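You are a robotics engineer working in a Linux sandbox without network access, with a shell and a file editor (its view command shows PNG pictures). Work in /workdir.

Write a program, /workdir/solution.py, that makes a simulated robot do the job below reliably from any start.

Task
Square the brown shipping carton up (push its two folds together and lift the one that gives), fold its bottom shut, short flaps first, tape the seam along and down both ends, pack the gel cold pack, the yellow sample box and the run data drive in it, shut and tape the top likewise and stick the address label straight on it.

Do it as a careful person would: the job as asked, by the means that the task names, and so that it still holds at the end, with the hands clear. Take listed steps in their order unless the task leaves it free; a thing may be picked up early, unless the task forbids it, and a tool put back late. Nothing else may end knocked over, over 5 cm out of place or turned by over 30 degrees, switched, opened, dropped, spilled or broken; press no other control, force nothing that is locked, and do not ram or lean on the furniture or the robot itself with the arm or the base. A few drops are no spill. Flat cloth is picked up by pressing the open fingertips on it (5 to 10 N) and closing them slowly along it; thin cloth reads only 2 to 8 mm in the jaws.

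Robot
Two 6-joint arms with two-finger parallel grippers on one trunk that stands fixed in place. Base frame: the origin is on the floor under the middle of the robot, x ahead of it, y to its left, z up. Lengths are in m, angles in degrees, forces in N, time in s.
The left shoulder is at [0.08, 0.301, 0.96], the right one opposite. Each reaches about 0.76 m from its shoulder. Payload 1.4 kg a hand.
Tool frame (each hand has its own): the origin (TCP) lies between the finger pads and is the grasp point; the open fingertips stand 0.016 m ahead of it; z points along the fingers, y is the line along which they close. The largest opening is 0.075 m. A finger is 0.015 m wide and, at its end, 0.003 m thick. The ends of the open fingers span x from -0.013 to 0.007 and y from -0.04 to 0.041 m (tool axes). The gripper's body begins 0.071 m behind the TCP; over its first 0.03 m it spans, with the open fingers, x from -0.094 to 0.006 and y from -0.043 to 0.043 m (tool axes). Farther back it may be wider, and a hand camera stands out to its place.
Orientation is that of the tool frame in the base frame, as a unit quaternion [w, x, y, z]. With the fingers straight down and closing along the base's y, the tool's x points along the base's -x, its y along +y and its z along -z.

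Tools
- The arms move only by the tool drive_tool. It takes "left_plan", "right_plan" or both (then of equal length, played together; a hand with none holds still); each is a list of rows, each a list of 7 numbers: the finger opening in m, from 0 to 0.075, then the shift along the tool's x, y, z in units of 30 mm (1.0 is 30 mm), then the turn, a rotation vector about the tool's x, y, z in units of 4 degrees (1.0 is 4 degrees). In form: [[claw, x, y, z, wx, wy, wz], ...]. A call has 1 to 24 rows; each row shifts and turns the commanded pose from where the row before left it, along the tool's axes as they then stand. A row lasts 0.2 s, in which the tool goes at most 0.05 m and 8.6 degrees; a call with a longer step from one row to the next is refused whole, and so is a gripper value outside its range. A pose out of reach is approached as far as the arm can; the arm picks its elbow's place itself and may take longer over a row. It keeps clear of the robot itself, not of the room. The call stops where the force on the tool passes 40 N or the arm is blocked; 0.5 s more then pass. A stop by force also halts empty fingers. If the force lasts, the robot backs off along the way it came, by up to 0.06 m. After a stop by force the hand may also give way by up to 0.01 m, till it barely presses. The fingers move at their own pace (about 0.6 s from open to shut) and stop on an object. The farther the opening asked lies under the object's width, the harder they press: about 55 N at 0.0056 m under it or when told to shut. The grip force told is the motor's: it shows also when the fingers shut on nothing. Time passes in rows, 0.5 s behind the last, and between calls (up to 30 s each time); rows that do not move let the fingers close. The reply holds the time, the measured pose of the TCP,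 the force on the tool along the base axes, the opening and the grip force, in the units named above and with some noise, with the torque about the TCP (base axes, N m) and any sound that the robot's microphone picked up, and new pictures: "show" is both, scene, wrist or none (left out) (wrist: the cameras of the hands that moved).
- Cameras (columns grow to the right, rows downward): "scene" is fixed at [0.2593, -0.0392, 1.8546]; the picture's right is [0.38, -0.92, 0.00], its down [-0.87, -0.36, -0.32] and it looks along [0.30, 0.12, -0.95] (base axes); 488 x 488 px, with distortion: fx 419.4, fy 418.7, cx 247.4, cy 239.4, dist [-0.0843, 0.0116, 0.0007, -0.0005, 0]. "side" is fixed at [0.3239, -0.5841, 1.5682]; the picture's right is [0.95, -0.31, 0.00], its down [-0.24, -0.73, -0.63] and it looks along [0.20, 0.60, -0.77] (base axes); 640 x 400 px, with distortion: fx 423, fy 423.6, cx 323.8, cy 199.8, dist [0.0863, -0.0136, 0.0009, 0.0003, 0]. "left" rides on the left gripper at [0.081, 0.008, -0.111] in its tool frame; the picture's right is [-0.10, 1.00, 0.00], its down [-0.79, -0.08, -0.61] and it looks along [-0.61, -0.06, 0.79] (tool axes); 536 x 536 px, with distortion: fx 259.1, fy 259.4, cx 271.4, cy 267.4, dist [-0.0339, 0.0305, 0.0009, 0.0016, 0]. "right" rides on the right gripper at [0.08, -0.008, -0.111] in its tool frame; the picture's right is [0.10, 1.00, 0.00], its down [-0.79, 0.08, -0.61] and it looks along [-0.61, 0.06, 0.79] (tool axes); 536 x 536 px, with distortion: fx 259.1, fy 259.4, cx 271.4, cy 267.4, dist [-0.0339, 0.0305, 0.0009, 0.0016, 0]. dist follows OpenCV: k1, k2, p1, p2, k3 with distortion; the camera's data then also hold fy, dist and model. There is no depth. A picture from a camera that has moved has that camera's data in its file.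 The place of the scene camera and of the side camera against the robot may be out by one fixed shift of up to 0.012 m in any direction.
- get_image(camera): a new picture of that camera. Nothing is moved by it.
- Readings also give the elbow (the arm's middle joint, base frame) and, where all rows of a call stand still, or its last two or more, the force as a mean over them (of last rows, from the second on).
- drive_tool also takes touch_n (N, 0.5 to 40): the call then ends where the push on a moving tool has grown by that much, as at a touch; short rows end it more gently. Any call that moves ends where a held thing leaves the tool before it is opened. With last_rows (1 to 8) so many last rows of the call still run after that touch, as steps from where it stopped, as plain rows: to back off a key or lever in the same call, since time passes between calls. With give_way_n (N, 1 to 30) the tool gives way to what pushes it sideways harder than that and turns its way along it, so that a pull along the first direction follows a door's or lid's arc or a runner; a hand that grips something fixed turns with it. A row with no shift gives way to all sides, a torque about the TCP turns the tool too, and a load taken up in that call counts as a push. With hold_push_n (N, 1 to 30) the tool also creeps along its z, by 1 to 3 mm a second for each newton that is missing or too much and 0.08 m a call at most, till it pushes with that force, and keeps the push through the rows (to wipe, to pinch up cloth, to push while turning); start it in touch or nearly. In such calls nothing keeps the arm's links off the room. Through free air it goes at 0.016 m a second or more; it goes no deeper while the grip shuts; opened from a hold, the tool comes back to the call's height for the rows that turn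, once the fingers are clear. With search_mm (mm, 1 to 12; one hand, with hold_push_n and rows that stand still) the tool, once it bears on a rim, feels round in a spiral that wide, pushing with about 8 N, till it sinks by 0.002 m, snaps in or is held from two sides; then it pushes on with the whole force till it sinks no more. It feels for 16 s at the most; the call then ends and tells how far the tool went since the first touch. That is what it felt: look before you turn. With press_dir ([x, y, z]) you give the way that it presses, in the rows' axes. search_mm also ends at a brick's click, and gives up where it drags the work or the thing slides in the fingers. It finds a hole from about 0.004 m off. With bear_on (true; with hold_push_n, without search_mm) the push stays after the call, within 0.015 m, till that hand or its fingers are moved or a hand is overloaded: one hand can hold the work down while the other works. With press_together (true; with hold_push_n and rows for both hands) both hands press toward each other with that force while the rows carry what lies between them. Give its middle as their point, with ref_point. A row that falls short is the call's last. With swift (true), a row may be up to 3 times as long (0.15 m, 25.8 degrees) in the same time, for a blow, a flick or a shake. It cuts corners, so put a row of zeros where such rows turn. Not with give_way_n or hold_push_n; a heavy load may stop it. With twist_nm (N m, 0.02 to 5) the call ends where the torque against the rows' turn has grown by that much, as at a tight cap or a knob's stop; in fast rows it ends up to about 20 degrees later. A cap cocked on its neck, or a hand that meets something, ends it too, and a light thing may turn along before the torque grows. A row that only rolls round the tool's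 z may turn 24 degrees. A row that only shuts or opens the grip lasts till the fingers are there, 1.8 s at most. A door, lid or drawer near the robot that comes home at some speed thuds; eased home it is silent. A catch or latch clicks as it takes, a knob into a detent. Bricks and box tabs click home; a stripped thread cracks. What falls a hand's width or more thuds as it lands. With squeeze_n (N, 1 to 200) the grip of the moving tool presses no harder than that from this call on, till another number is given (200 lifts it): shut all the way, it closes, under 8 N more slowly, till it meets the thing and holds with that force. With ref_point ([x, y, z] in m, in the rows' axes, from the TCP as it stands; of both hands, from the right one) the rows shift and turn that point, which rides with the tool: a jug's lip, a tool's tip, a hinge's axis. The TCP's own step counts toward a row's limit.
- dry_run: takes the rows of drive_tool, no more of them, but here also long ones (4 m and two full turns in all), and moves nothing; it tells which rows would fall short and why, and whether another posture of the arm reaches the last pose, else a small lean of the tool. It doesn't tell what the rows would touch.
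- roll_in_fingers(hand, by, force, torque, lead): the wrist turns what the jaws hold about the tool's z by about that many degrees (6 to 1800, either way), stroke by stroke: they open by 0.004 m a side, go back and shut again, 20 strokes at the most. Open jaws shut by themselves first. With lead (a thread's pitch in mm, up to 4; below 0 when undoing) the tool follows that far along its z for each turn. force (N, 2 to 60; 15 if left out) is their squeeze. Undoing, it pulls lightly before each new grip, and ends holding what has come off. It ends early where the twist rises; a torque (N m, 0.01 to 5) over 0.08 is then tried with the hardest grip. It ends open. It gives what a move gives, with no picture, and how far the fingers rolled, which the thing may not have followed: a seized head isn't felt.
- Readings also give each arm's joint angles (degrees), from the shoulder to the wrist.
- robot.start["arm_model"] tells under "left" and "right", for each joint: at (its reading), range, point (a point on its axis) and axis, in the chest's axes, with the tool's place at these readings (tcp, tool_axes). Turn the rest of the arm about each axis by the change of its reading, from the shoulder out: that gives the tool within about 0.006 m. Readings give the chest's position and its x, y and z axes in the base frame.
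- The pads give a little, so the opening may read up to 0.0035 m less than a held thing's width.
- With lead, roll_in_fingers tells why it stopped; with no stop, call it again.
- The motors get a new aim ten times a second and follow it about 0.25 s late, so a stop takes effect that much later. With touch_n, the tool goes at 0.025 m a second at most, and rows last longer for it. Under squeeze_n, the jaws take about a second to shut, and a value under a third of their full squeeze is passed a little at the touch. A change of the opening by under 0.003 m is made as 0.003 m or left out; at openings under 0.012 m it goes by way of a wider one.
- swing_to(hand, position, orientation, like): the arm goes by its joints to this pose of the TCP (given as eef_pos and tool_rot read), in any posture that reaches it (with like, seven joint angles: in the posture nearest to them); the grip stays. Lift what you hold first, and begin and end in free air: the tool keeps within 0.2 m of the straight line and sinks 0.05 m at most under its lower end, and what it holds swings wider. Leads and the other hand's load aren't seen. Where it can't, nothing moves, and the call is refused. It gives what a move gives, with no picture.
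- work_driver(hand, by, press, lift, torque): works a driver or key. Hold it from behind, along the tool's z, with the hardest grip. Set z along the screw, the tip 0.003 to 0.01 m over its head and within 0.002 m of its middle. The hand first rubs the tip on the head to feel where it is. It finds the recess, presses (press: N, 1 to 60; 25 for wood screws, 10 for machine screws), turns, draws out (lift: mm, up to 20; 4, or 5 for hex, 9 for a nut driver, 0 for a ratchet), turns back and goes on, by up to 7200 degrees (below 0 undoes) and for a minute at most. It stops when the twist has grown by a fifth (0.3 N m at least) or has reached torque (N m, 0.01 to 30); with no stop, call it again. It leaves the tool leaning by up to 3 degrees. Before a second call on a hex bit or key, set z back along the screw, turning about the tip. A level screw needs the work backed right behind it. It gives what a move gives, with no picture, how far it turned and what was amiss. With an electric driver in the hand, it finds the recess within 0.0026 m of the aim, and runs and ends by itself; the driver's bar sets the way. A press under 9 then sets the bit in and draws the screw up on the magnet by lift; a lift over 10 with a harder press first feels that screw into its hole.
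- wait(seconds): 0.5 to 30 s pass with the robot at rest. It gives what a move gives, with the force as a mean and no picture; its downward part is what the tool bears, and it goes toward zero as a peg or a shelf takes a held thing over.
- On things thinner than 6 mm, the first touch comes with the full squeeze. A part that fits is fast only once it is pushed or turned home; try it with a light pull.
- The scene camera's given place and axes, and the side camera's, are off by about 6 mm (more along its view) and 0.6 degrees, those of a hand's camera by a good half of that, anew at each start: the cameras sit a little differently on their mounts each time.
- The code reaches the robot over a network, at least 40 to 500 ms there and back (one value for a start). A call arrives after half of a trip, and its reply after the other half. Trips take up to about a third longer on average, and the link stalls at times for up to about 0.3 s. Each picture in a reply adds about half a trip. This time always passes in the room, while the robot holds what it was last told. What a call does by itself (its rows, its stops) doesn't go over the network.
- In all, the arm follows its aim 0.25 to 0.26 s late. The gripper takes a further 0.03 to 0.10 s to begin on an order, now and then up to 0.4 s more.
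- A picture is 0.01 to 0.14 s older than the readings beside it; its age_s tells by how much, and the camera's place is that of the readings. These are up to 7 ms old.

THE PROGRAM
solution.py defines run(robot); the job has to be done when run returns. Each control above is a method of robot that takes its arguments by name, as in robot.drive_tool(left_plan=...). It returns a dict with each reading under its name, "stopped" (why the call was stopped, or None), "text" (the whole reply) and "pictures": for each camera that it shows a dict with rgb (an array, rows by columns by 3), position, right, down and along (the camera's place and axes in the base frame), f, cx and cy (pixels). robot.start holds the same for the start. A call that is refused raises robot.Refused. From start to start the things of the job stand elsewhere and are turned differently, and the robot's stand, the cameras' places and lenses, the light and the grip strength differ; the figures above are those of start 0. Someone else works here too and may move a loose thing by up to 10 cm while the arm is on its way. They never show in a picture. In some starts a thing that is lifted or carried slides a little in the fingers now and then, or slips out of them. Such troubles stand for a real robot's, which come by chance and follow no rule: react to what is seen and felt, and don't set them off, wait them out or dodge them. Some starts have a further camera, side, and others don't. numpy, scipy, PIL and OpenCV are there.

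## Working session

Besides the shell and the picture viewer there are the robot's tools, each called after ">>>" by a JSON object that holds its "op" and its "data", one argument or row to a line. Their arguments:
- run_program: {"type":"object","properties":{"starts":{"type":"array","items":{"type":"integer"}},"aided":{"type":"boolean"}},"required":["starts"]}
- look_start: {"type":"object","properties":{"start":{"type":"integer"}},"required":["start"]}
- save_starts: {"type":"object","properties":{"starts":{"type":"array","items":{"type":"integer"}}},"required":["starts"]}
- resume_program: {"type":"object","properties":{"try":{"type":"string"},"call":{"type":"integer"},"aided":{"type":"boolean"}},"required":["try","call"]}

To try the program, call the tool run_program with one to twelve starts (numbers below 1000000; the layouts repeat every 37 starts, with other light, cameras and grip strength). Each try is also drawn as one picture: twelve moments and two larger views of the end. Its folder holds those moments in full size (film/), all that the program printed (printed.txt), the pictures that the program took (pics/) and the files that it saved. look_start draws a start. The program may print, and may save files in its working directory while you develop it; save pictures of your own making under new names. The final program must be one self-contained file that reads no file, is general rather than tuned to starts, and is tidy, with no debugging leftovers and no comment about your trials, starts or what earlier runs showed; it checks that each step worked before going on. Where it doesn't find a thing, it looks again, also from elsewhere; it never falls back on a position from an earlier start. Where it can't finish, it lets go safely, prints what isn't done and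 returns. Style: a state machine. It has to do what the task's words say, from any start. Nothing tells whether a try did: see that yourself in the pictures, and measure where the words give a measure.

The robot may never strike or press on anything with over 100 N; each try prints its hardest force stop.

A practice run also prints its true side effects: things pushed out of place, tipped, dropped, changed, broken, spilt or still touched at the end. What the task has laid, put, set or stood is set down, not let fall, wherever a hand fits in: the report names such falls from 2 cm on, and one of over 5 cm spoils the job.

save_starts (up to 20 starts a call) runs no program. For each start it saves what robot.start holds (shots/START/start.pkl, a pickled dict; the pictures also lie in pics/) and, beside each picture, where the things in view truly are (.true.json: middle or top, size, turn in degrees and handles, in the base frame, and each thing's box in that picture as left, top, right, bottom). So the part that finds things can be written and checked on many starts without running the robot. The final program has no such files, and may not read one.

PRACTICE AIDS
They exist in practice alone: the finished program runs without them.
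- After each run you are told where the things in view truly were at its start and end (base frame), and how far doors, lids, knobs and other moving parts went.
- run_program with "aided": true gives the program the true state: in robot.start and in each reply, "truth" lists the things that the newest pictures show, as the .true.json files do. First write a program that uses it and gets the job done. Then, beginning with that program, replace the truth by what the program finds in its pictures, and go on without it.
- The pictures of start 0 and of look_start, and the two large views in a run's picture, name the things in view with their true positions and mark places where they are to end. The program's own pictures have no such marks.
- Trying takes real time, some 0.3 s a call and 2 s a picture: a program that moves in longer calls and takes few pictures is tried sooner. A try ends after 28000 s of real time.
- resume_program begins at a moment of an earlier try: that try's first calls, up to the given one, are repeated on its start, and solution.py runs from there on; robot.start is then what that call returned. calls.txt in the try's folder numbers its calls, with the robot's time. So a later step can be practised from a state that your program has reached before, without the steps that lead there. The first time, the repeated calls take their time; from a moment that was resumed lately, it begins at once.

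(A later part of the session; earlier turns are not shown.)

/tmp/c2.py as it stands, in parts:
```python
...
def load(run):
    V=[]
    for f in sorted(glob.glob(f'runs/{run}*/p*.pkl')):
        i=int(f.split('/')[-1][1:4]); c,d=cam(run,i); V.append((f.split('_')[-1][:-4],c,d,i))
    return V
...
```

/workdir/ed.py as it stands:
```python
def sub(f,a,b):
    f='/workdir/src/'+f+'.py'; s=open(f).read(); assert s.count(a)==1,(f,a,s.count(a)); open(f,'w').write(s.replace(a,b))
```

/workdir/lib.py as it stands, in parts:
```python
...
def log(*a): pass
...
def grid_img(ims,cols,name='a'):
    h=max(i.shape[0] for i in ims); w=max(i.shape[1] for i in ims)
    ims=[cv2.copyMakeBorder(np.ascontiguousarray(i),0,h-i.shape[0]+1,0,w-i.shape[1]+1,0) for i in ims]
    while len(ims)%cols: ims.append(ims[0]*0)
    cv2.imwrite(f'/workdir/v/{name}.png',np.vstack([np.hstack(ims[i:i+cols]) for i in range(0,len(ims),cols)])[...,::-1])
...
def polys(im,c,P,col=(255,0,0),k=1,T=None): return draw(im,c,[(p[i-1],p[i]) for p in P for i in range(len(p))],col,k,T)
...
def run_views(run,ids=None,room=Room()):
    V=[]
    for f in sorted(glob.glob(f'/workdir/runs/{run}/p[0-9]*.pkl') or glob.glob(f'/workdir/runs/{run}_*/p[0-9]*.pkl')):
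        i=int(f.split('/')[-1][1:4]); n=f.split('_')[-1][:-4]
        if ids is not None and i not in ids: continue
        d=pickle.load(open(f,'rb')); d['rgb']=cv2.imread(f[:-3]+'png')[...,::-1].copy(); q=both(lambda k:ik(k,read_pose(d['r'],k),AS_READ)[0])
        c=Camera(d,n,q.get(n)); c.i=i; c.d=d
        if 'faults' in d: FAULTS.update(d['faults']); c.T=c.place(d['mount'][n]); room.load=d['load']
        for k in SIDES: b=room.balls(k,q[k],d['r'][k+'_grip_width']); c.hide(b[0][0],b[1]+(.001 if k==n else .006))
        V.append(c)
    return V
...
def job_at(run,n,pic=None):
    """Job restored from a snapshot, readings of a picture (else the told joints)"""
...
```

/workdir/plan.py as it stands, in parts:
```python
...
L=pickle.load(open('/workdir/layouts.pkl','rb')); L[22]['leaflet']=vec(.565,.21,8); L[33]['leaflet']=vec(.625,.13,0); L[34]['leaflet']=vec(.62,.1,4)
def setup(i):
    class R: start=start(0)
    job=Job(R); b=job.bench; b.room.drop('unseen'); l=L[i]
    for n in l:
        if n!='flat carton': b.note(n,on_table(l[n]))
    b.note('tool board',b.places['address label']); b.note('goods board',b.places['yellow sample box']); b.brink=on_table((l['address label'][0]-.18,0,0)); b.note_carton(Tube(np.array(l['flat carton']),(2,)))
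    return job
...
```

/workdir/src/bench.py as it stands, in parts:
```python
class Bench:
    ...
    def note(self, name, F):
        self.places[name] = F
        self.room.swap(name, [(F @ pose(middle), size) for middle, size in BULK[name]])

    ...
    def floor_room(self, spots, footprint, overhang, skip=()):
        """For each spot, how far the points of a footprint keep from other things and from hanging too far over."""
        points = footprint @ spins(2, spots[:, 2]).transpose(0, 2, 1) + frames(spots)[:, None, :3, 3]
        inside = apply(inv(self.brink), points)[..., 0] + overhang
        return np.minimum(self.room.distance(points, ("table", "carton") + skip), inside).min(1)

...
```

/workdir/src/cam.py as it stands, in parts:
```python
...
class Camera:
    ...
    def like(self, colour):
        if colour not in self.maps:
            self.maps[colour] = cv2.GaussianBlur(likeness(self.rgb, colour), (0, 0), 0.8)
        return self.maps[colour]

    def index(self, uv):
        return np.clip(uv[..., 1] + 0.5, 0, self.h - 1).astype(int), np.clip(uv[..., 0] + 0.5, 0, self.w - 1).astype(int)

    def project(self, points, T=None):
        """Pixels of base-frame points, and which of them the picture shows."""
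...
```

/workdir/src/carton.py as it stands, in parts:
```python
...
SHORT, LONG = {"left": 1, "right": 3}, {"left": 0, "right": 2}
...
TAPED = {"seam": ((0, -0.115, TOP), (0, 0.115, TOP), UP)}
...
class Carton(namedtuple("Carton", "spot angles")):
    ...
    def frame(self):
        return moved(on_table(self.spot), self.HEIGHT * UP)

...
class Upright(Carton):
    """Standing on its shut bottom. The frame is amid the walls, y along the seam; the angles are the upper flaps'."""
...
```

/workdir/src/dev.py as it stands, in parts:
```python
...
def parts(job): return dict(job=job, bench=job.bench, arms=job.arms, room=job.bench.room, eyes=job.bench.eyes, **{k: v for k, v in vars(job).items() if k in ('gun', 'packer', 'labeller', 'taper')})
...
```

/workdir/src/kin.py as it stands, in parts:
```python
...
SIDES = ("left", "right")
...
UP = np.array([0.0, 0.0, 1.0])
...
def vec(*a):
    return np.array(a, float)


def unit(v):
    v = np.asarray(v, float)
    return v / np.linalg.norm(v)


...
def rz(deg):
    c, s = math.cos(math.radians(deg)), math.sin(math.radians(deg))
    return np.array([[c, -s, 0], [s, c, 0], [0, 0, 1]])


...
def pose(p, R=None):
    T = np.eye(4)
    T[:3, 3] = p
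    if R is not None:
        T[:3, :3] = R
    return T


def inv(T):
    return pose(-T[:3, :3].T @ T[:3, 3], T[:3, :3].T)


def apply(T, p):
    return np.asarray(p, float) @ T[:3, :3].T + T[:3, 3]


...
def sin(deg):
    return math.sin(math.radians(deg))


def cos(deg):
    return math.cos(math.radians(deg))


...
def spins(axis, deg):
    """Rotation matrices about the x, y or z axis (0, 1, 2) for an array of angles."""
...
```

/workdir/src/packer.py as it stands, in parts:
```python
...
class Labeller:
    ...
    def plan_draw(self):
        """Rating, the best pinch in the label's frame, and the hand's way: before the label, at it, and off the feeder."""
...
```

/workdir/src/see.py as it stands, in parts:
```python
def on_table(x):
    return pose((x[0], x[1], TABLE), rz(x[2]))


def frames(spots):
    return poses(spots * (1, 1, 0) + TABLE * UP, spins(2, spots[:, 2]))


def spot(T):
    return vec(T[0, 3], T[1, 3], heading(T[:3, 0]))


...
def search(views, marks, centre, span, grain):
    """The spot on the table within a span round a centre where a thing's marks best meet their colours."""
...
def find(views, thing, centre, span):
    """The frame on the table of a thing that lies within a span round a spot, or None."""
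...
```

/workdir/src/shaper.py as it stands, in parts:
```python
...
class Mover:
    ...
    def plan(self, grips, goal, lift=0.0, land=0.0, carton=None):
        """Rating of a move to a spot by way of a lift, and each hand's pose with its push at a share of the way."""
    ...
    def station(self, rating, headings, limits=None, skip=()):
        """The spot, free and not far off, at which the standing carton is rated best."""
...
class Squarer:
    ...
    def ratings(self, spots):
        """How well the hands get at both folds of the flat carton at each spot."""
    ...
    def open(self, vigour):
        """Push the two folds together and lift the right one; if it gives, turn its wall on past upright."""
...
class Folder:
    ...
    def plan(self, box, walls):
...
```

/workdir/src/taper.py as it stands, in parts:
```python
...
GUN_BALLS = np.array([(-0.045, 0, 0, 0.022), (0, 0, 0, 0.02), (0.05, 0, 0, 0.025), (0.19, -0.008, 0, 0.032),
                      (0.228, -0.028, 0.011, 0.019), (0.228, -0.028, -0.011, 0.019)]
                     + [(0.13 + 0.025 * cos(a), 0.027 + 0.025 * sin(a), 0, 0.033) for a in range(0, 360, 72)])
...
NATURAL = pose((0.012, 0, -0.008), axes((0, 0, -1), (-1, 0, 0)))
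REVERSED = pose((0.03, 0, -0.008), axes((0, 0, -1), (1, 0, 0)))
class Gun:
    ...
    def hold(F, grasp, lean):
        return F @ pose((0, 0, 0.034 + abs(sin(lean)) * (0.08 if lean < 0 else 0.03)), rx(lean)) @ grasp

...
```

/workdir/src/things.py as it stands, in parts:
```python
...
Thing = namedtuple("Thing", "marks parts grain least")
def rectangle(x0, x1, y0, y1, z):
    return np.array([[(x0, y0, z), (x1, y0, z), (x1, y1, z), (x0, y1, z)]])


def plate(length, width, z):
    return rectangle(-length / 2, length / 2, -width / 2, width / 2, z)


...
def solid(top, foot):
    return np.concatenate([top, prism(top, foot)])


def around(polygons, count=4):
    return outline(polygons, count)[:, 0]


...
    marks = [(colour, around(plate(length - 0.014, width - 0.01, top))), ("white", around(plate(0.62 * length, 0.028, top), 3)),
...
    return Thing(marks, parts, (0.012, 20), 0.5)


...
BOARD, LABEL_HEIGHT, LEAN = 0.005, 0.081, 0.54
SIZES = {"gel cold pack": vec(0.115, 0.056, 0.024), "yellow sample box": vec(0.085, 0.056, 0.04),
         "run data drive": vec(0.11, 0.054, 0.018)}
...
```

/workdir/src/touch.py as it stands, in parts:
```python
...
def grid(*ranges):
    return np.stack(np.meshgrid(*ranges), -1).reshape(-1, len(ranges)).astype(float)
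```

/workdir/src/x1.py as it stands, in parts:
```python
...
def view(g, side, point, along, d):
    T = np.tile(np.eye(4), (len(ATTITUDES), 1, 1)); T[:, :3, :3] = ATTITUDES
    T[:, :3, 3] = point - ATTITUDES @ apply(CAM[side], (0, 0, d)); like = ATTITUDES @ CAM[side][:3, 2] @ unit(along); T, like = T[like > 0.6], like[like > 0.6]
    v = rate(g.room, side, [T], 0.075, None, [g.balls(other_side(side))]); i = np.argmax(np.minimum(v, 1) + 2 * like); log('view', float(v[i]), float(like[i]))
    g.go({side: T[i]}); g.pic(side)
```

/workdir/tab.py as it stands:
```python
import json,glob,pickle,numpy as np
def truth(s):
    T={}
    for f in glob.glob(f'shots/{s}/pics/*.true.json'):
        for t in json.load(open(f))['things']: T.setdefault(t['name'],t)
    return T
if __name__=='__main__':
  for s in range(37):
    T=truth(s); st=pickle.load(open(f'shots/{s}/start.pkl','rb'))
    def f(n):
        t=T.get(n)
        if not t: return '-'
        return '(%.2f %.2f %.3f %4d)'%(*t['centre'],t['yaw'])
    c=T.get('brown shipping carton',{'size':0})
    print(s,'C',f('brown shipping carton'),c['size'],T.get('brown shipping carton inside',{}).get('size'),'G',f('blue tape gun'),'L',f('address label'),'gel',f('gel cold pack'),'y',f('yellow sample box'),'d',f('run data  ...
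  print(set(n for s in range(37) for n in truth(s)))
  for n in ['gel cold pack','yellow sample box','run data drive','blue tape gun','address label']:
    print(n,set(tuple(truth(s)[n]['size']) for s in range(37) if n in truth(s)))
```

View /workdir/v/a.png

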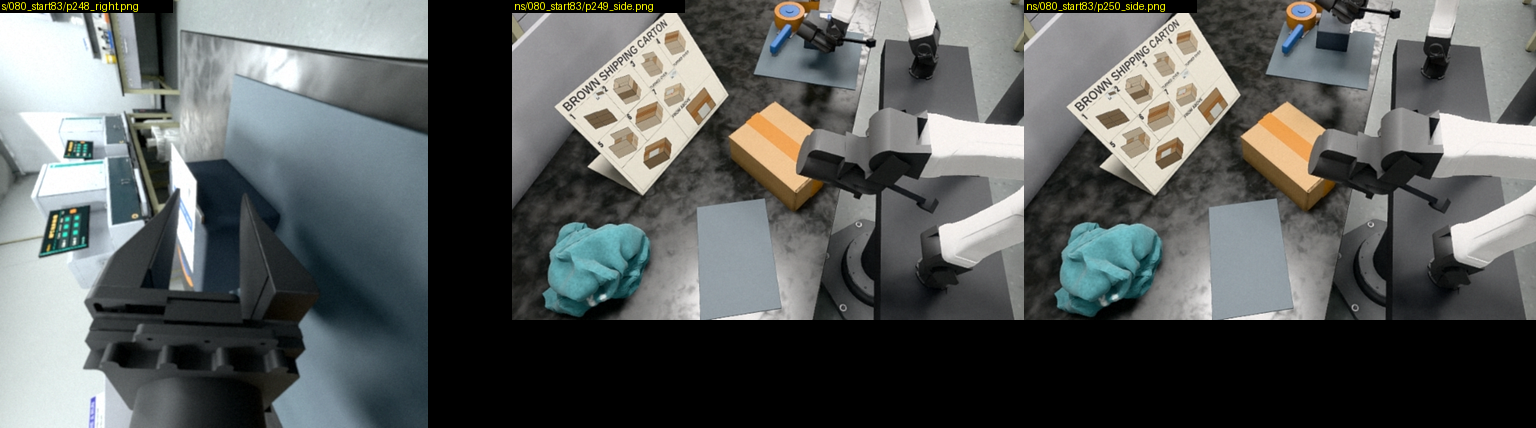

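```bash
cd /workdir && cp -r src old/src_c13a && cat > /tmp/a.py <<'E'
from lib import *
def diffs(view,carton,face,sig,xs):
    start,end,normal=TAPED[face]
    points = apply(carton.frame, np.linspace(start, end, 20) + np.outer(xs, (1, 0, 0))[:, None])
    uv, seen = view.project(points)
    depth = (np.log(cv2.GaussianBlur(view.rgb.astype(np.float32),(0,0),sig)[view.index(uv)] + 10.0) @ (1, 0, -1))[:, seen.all(0)]
    if depth.shape[1] > 11 and unit(apply(inv(carton.frame), view.T[:3, 3]) - start) @ normal > 0.15:
        return np.percentile(np.minimum(depth[1] - depth[0], depth[2] - depth[3]),18)
for run in sorted(glob.glob('runs/080*')+glob.glob('runs/077*')):
    run=run[5:]; N={int(g.split('/')[-1][1:4]):pickle.load(open(g,'rb'))['n'] for g in sorted(glob.glob(f'runs/{run}/p[0-9]*.pkl'))}
    S=sorted(int(g.split('/')[-1][1:5]) for g in glob.glob(f'runs/{run}/s0*.pk'))
    for f in sorted(glob.glob(f'runs/{run}/s*_park_gun.pk')):
        n0=int(f.split('/')[-1][1:5]); nxt=[n for n in S if n>n0]
        if not nxt: continue
        box=job_at(run,nxt[0]).bench.carton; V=run_views(run,[i for i,n in N.items() if n0<n<=nxt[0]])
        print(run[1:3],run[9:],*[[ (lambda L: round(100*max(L)) if L else None)([d for d in (diffs(v,box,face,sig,xs) for v in V) if d is not None]) for face in TAPED] for sig,xs in ((.1,(-0.04, -0.012, 0.012, 0.04)),(1.5,(-0.04, -0.008, 0.008, 0.04)))])
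E
./p /tmp/a.py; sed -n 1,40p plan.py
```

```text
77 43 [69, 133, None] [70, 135, None]
77 49 [47, 120, None] [48, 126, None]
77 49 [50, 143, 134] [51, 148, 127]
80 106 [-1, 140, -5] [-1, 145, -1]
80 106 [0, 141, -6] [-1, 146, -2]
80 38 [82, 106, 67] [82, 114, 67]
80 40 [34, 141, 46] [34, 141, 46]
80 40 [42, 148, 14] [42, 151, 20]
80 79 [40, 132, 10] [39, 151, 11]
80 79 [39, 143, 4] [40, 148, 11]
80 79 [39, 138, 8] [40, 144, 10]
80 82 [62, 90, 81] [63, 106, 58]
80 82 [62, 85, 39] [64, 103, 40]
80 83 [50, 118, 69] [52, 122, 69]
80 83 [61, 126, 123] [60, 130, 126]
80 85 [21, 97, 41] [22, 114, 42]
80 88 [66, 119, 131] [66, 125, 122]
80 88 [85, 98, 117] [86, 105, 96]
80 94 [38, 131, -5] [37, 133, -2]
80 94 [37, 133, -4] [36, 134, -2]
80 94 [38, 129, 33] [37, 132, 34]
80 96 [81, 130, 40] [82, 136, 46]
"""offline: all plans for a layout"""
exec(open('/workdir/lib.py').read())
import sys,time
from multiprocessing import Pool
L=pickle.load(open('/workdir/layouts.pkl','rb')); L[22]['leaflet']=vec(.565,.21,8); L[33]['leaflet']=vec(.625,.13,0); L[34]['leaflet']=vec(.62,.1,4)
def setup(i):
    class R: start=start(0)
    job=Job(R); b=job.bench; b.room.drop('unseen'); l=L[i]
    for n in l:
        if n!='flat carton': b.note(n,on_table(l[n]))
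    b.note('tool board',b.places['address label']); b.note('goods board',b.places['yellow sample box']); b.brink=on_table((l['address label'][0]-.18,0,0)); b.note_carton(Tube(np.array(l['flat carton']),(2,)))
    return job
def one(i):
    global log
    o=[]; job=setup(i); b=job.bench; t0=time.time(); f=lambda x:'%.2f %.2f %d'%tuple(x)
    def log(*a):
        if a[0] in('station','park'): o.append('%s(%s)=%.1f'%(a[0][0],f(a[1]),a[2]))
        if a[0]=='flat to': o.append('F(%s)=%.1f'%(f(a[2]-a[1]),a[3]))
    def convey(grips,goal,push,lift=0,land=0): o.append('%s%.1f'%('S' if abs(grips['left'][1][1])>.5 else 'L' if abs(grips['left'][1][0])>.5 else 'D',job.mover.plan(grips,goal,lift,land)[0]))
    def fold(w,e): b.note_carton(job.folder.folded(b.carton,w,e*.585)); o.append('|'); return e
    job.mover.convey=convey; b.see_carton=lambda *g:b.carton; job.folder.fold=fold
    job.squarer.make_room(); b.note_carton(job.squarer.opened(b.carton.spot)._replace(angles=(90,))); job.stand_up(); job.short_flaps(); job.long_flaps()
    o.append('g%.1f'%job.gun.ratings(b.places['tape gun'][None],NATURAL).max()); job.gun.find_park(); b.note('tape gun',job.gun.park); b.note_carton(b.carton._replace(angles=(90,)*4))
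    job.turn_over(); job.short_flaps(); job.long_flaps()
    return '%d '%i+' '.join(o).replace('0.','.').replace('1.0','1')+' %ds'%(time.time()-t0)
if __name__=='__main__':
    with Pool(2) as p:
        for r in p.imap(one,[int(a) for a in sys.argv[1:]] or range(37)): print(r,flush=True)
```

```bash
cd /workdir && cat > /tmp/e.py <<'E'
from ed import sub
sub('carton','''np.outer((-0.04, -0.012, 0.012, 0.04), (1, 0, 0))''','''np.outer((-0.04, -0.008, 0.008, 0.04), (1, 0, 0))''')
sub('carton','''(np.log(view.rgb[view.index(uv)] + 10.0) @ (1, 0, -1))[:, seen.all(0)]''','''(np.log(cv2.GaussianBlur(view.rgb + 10.0, (0, 0), 1.5)[view.index(uv)]) @ (1, 0, -1))[:, seen.all(0)]''')
sub('carton','''depth[2] - depth[3]) > 0.1)''','''depth[2] - depth[3]) > 0.04)''')
sub('rig','''                self.unsure.update(SIDES)
''','''                self.unsure.update(SIDES)
            if "left the tool" in reply["text"] and any(weight for weight, _ in self.weight.values()):
                self.hold(1.5)
''')
sub('bench','''        here, best = (search(views, marks, spot(F), span, (0.02, 15))[1] for span in (np.zeros(3), vec(0.11, 0.11, 30)))
''','''        here, best = (search(views, marks, spot(F), span, (0.02, 15))[1] for span in (vec(0.005, 0.005, 2), vec(0.11, 0.11, 30)))
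''')
E
PYTHONPATH=. python3 /tmp/e.py; cat > /tmp/a.py <<'E'
exec(open('plan.py').read().split('def one')[0])
def park(job,xs):
    self=job.gun; board = self.bench.places["tool board"]
    spots = grid(xs, np.arange(-0.07, 0.25, 0.012), np.r_[-110:-35:6, 50:125:6]); raw=spots
    shape = np.array([(x + r * cos(a), y + r * sin(a), 0) for x, y, _, r in GUN_BALLS for a in range(0, 360, 60)])
    left = (shape @ spins(2, spots[:, 2]).transpose(0, 2, 1))[..., 1].max(1) + spots[:, 1]
    spots = np.array([spot(board @ F) for F in frames(spots)])
    v = np.min([self.ratings(frames(spots), grasp).max(0) for grasp in (NATURAL, REVERSED)], 0)
    fr=self.bench.floor_room(spots, shape, 0, ("tape gun", "tool board")) / 0.015
    value = np.minimum(v, fr)
    best = np.argmax(value - 4 * np.maximum(left - 0.2, 0))
    return '%s r%.2f f%.2f l%.2f'%((raw[best]*(1000,1000,1)).round().astype(int),v[best],fr[best],left[best]),value[best]
def one(i):
    job=setup(i); a,v=park(job,np.arange(0, 0.21, 0.012))
    return None if v>0.6 else '%d %s %s | %s'%(i,np.round(L[i]['address label'],2),a,park(job,np.arange(-0.18, 0.21, 0.012))[0])
with Pool(2) as p:
    for r in p.imap(one,range(37)):
        if r: print(r,flush=True)
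E
./p /tmp/a.py; grep -h brink runs/080_start74/log.txt; grep -h '^park' runs/080*/log.txt | awk '{print $5}' | tr '\n' ' '
```

```text
0 [ 0.56 -0.35 -1.  ] [ 36 206 -56] r0.54 f1.07 l0.26 | [-132    2  -86] r1.00 f1.01 l0.07
brink [0.364, 0.0, 3.75] 0.239 0.073
1.0 0.767 1.0 0.2 0.667 1.0 1.0 0.873 1.0 0.883 0.965 
```

```bash
cd /workdir && cat > /tmp/b.py <<'E'
exec(open('/tmp/a.py').read().split('def one(i)')[0])
job=job_at('080_start74',249); b=job.bench
print(park(job,np.arange(0, 0.21, 0.012)),park(job,np.arange(-.18, 0.21, 0.012)))
for x in ((.036,.206,-56),(-.132,.002,-86),(-.132,-.05,-86)):
    job=job_at('080_start74',249); b=job.bench
    b.note('tape gun',b.places['tool board']@pose((*x[:2],0),rz(x[2]))); box=b.carton
    print(x,'draw',job.labeller.plan_draw()[0],'gap to carton',b.floor_room(box.spot[None],around(plate(0.185, 0.255, 0), 6),0.035), 'handy',job.mover.station(job.handy,range(-10,41,5)))
    box=Upright(box.spot,(0,90,0,90))
    print(job.mover.station(lambda x: min(job.taper.plan(box._replace(spot=x))[0], job.folder.plan(box._replace(spot=x), LONG)[0]),range(42, 82, 3), job.taper.limits))
E
./p /tmp/b.py
```

```text
('[  0 158 -50] r0.29 f0.20 l0.21', np.float64(0.19999966025352478)) ('[-120  -22  -80] r0.96 f1.60 l0.04', np.float64(0.9550749704241752))
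(0.036, 0.206, -56) draw 0.4378571167588233 gap to carton [0.013] handy (array([ 0.46,  0.11, 25.  ]), np.float64(0.7947761856019496))
(array([ 0.49,  0.02, 63.  ]), np.float64(0.7515045331323487))
(-0.132, 0.002, -86) draw 0.4378571167588233 gap to carton [0.013] handy (array([ 0.46,  0.11, 25.  ]), np.float64(0.7947761856019496))
(array([ 0.49,  0.02, 63.  ]), np.float64(0.7515045331323487))
(-0.132, -0.05, -86) draw 0.4378571167588233 gap to carton [0.013] handy (array([ 0.46,  0.11, 25.  ]), np.float64(0.7947761856019496))
(array([ 0.49,  0.02, 63.  ]), np.float64(0.7515045331323487))
```

```bash
cd /workdir && cat > /tmp/a.py <<'E'
from lib import *
def feeder():
    top = rectangle(-0.029, 0.081, -0.055, 0.055, 0.075)
    marks = [("dark", around(rectangle(-0.02, 0.073, -0.047, 0.047, 0.075))), ("dark", around(rectangle(-0.025, 0.077, -0.051, 0.051, 0.015)))]
    return Thing(marks, [("dark", solid(top, BOARD))], (0.015, 15), 0.5)
ims=[]
for run in ('076_start4','077_start49','080_start40','080_start83','080_start88'):
    D=[(int(g.split('/')[-1][1:4]),pickle.load(open(g,'rb'))) for g in sorted(glob.glob(f'runs/{run}/p[0-9]*.pkl'))]
    ids=[i for i,d in D if d['state']=='tidy']; ids=ids[:3] if run[-2:]=='88' else ids[-3:]
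    V=run_views(run,ids); t=V[-1].d['T']['label feeder']; F=on_table(vec(*t['centre'][:2],t['yaw']+90))@pose((-.026,0,0))
    print(run,t['size'],t['centre'][2],[v.name for v in V])
    for v in V[:2]:
        uv,_=v.project(apply(F,(0.026,0,.04))); im=v.rgb.copy(); polys(im,v,apply(F,feeder().parts[0][1][:1]))
        ims.append(np.vstack([cv2.getRectSubPix(x,(190,190),tuple(uv)) for x in (im,cv2.cvtColor((v.like('dark')*255).astype(np.uint8),cv2.COLOR_GRAY2RGB))]))
grid_img(ims,10)
E
./p /tmp/a.py
```

```text
076_start4 [0.12, 0.118, 0.075] 0.782 ['scene', 'side', 'right']
077_start49 [0.12, 0.118, 0.075] 0.782 ['right', 'scene', 'side']
080_start40 [0.12, 0.118, 0.075] 0.782 ['right', 'scene', 'side']
080_start83 [0.12, 0.118, 0.075] 0.782 ['right', 'scene', 'side']
080_start88 [0.12, 0.118, 0.075] 0.782 ['right', 'scene', 'side']
```

View /workdir/v/a.png

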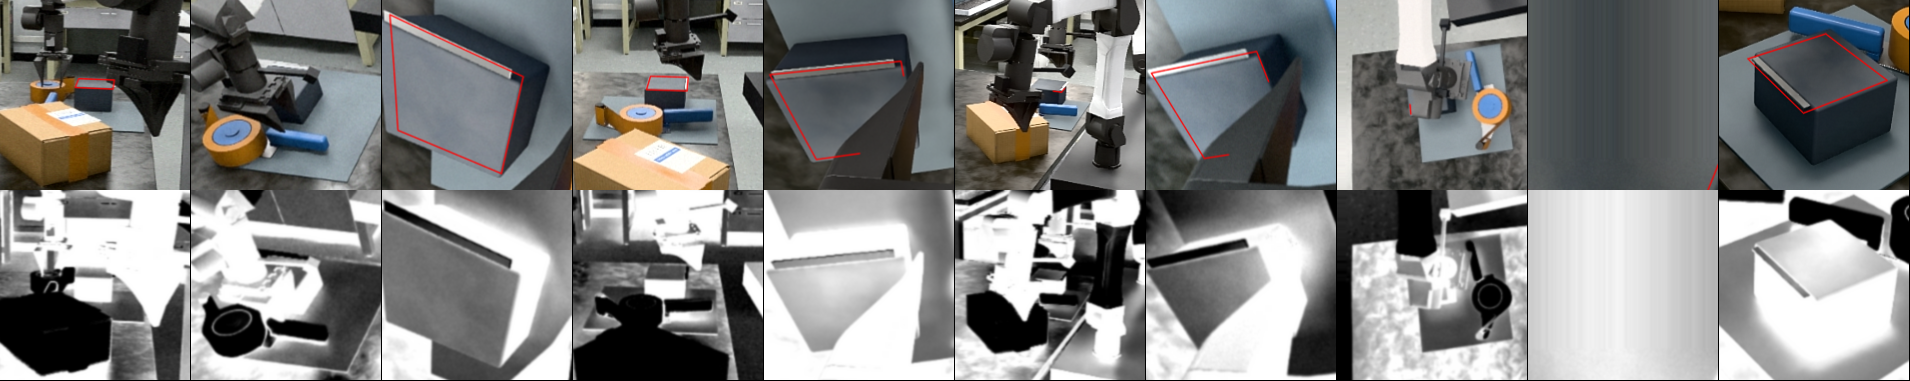

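```bash
cd /workdir && cat > /tmp/e.py <<'E'
from ed import sub
sub('things','''def labelled_block(colour, length, width, height):
    top = BOARD + height
    marks = [(colour, around(plate(length - 0.014, width - 0.01, top))), ("white", around(plate(0.62 * length, 0.028, top), 3)),
             ("grey", around(plate(length + 0.04, width + 0.025, BOARD), 3))]
    parts = [("white", plate(0.71 * length, 0.0375, top + 0.001)), (colour, solid(plate(length - 0.004, width - 0.002, top), BOARD))]
    return Thing(marks, parts, (0.012, 20), 0.5)
''','''def labelled_block(name, foot, ground):
    colour, (length, width, top) = SHADES[name], SIZES[name] + foot * UP
    marks = [(colour, around(plate(length - 0.014, width - 0.01, top))), ("white", around(plate(0.62 * length, 0.028, top), 3)),
             (ground, around(plate(length + 0.04, width + 0.025, BOARD), 3))]
    parts = [("white", plate(0.71 * length, 0.0375, top + 0.001)), (colour, solid(plate(length - 0.004, width - 0.002, top), foot))]
    return Thing(marks, parts, (0.012, 20), 0.5)
''')
sub('things','''THINGS = {name: labelled_block(colour, *SIZES[name]) for name, colour in zip(SIZES, ("blue", "yellow", "dark"))}
''','''SHADES = dict(zip(SIZES, ("blue", "yellow", "dark")))
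THINGS = {name: labelled_block(name, BOARD, "grey") for name in SIZES}
''')
E
PYTHONPATH=. python3 /tmp/e.py; cat > /tmp/a.py <<'E'
from lib import *
ims=[]
for run in sorted(glob.glob('runs/07[0-9]*')+glob.glob('runs/080*')):
    for l in open(run+'/log.txt'):
        m=re.match(r'item (.{6}) p(\d+) .*\[(0\.7\d+), 0\.7\d+\] tcp \[.*, (19\d|20\d)\.0\]',l)
        if not m or float(m[3])<0.755: continue
        name=[n for n in SIZES if n.startswith(m[1])][0]; v=run_views(run[5:],[int(m[2])])[0]; t=v.d['T'][name]
        n=max(k for k in (int(g.split('/')[-1][1:5]) for g in glob.glob(f'{run}/s0*.pk')) if k<v.d['n']); box=job_at(run[5:],n).bench.carton
        th=labelled_block(name,0.049-SIZES[name][2],'card'); F=find([v],th,spot(box.frame@pose((.036,.008,0),rz(90))),vec(.015,.025,10)); x,sc,_,sh=find.last
        i=v.d['T']['inside']; B=on_table((*i['top'][:2],box.spot[2]))
        print(run[5:],m[1],F is not None,round(sc,2),round(sh,2),'y seen %d true %d'%(apply(inv(box.frame),vec(*x[:2],0))[1]*1000,apply(inv(B),t['centre'])[1]*1000))
        im=v.rgb.copy(); polys(im,v,apply(on_table(x),th.parts[0][1])); ims.append(cv2.getRectSubPix(im,(200,200),tuple(v.project(np.array(t['centre']))[0])))
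grid_img(ims[-8:],8)
E
./p /tmp/a.py
```

```text
073_start4 run da False 0.25 0.08 y seen 14 true 12
074_start4 run da False 0.26 0.09 y seen 9 true 8
076_start4 run da False 0.26 0.06 y seen 5 true 6
077_start43 run da True 0.65 0.75 y seen 11 true 8
077_start49 run da True 0.67 0.7 y seen 10 true 9
080_start40 run da True 0.68 0.7 y seen 9 true 8
080_start82 run da True 0.69 0.87 y seen 7 true 4
080_start83 run da True 0.63 0.64 y seen 11 true 7
080_start85 gel co True 0.7 0.82 y seen 5 true 3
080_start88 run da True 0.67 0.74 y seen 15 true 10
```

View /workdir/v/a.png

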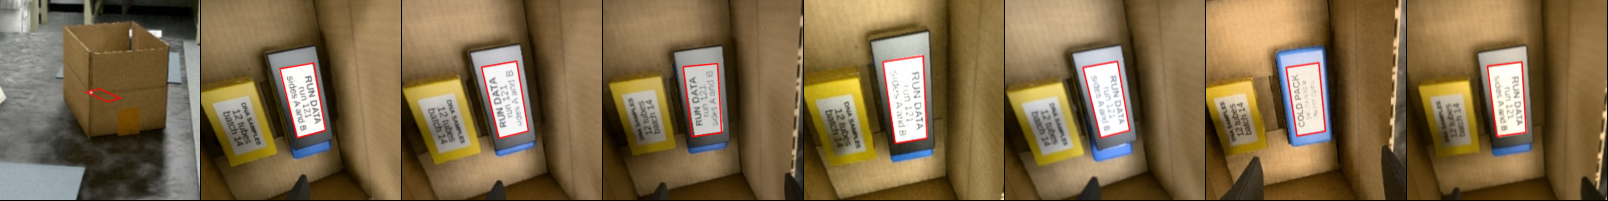

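```bash
cd /workdir && grep -h -A3 '^reached' runs/07[6-9]*/log.txt runs/080*/log.txt | python3 -c "
import sys,re
r=None;o=[]
for l in sys.stdin:
    if l.startswith('reached'): r=[round(x) for x in eval(l[8:])]
    elif l.startswith('SEE') and r and max(r)>120:
        m=re.search((' b ' if 'Inverted' in l else ' t ')+r'\[(\w+), (\w+)',l); o.append('%s%d/%d>%s/%s'%(l.split()[2][0],*r,m[1],m[2])); r=None
print(' '.join(sorted(o)))"
```

```text
Traceback (most recent call last):
  File "<string>", line 7, in <module>
    m=re.search((' b ' if 'Inverted' in l else ' t ')+r'\[(\w+), (\w+)',l); o.append('%s%d/%d>%s/%s'%(l.split()[2][0],*r,m[1],m[2])); r=None
                                                                                                                         ~^^^
TypeError: 'NoneType' object is not subscriptable
```

```bash
cd /workdir && cat > reach.sh <<'E'
grep -h -A3 '^reached' "$@" | python3 -c "
import sys,re
r=None;o=[]
for l in sys.stdin:
    if l.startswith('reached'): r=[round(x) for x in eval(l[8:])]
    elif l.startswith('SEE') and r and max(r)>120:
        m=re.search((' b ' if 'Inverted' in l else ' t ')+r'\[(\w+), (\w+)',l) or '???'; o.append('%s%d/%d>%s/%s'%(l.split()[2][0],*r,m[1],m[2])); r=None
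print(' '.join(sorted(o)))"
E
chmod +x reach.sh; ./reach.sh runs/07[6-9]*/log.txt runs/080*/log.txt
```

```text
I155/161>91/91 I156/158>87/89 I156/158>88/89 I156/159>87/87 I157/157>88/88 I157/159>88/87 I158/156>95/96 I158/158>88/87 I158/158>90/88 I160/155>97/96 I160/157>91/90 I160/158>88/91 I160/159>90/91 I161/157>90/89 I161/158>89/88 I161/159>92/89 I172/165>?/? U109/147>68/75 U109/163>63/97 U110/159>62/93 U111/156>64/94 U111/162>66/92 U117/155>68/85 U118/160>67/95 U118/160>70/83 U155/120>88/97 U157/118>93/75 U157/119>89/94 U157/119>91/83 U158/119>91/95 U159/117>89/93 U159/117>90/92 U211/112>103/85
```

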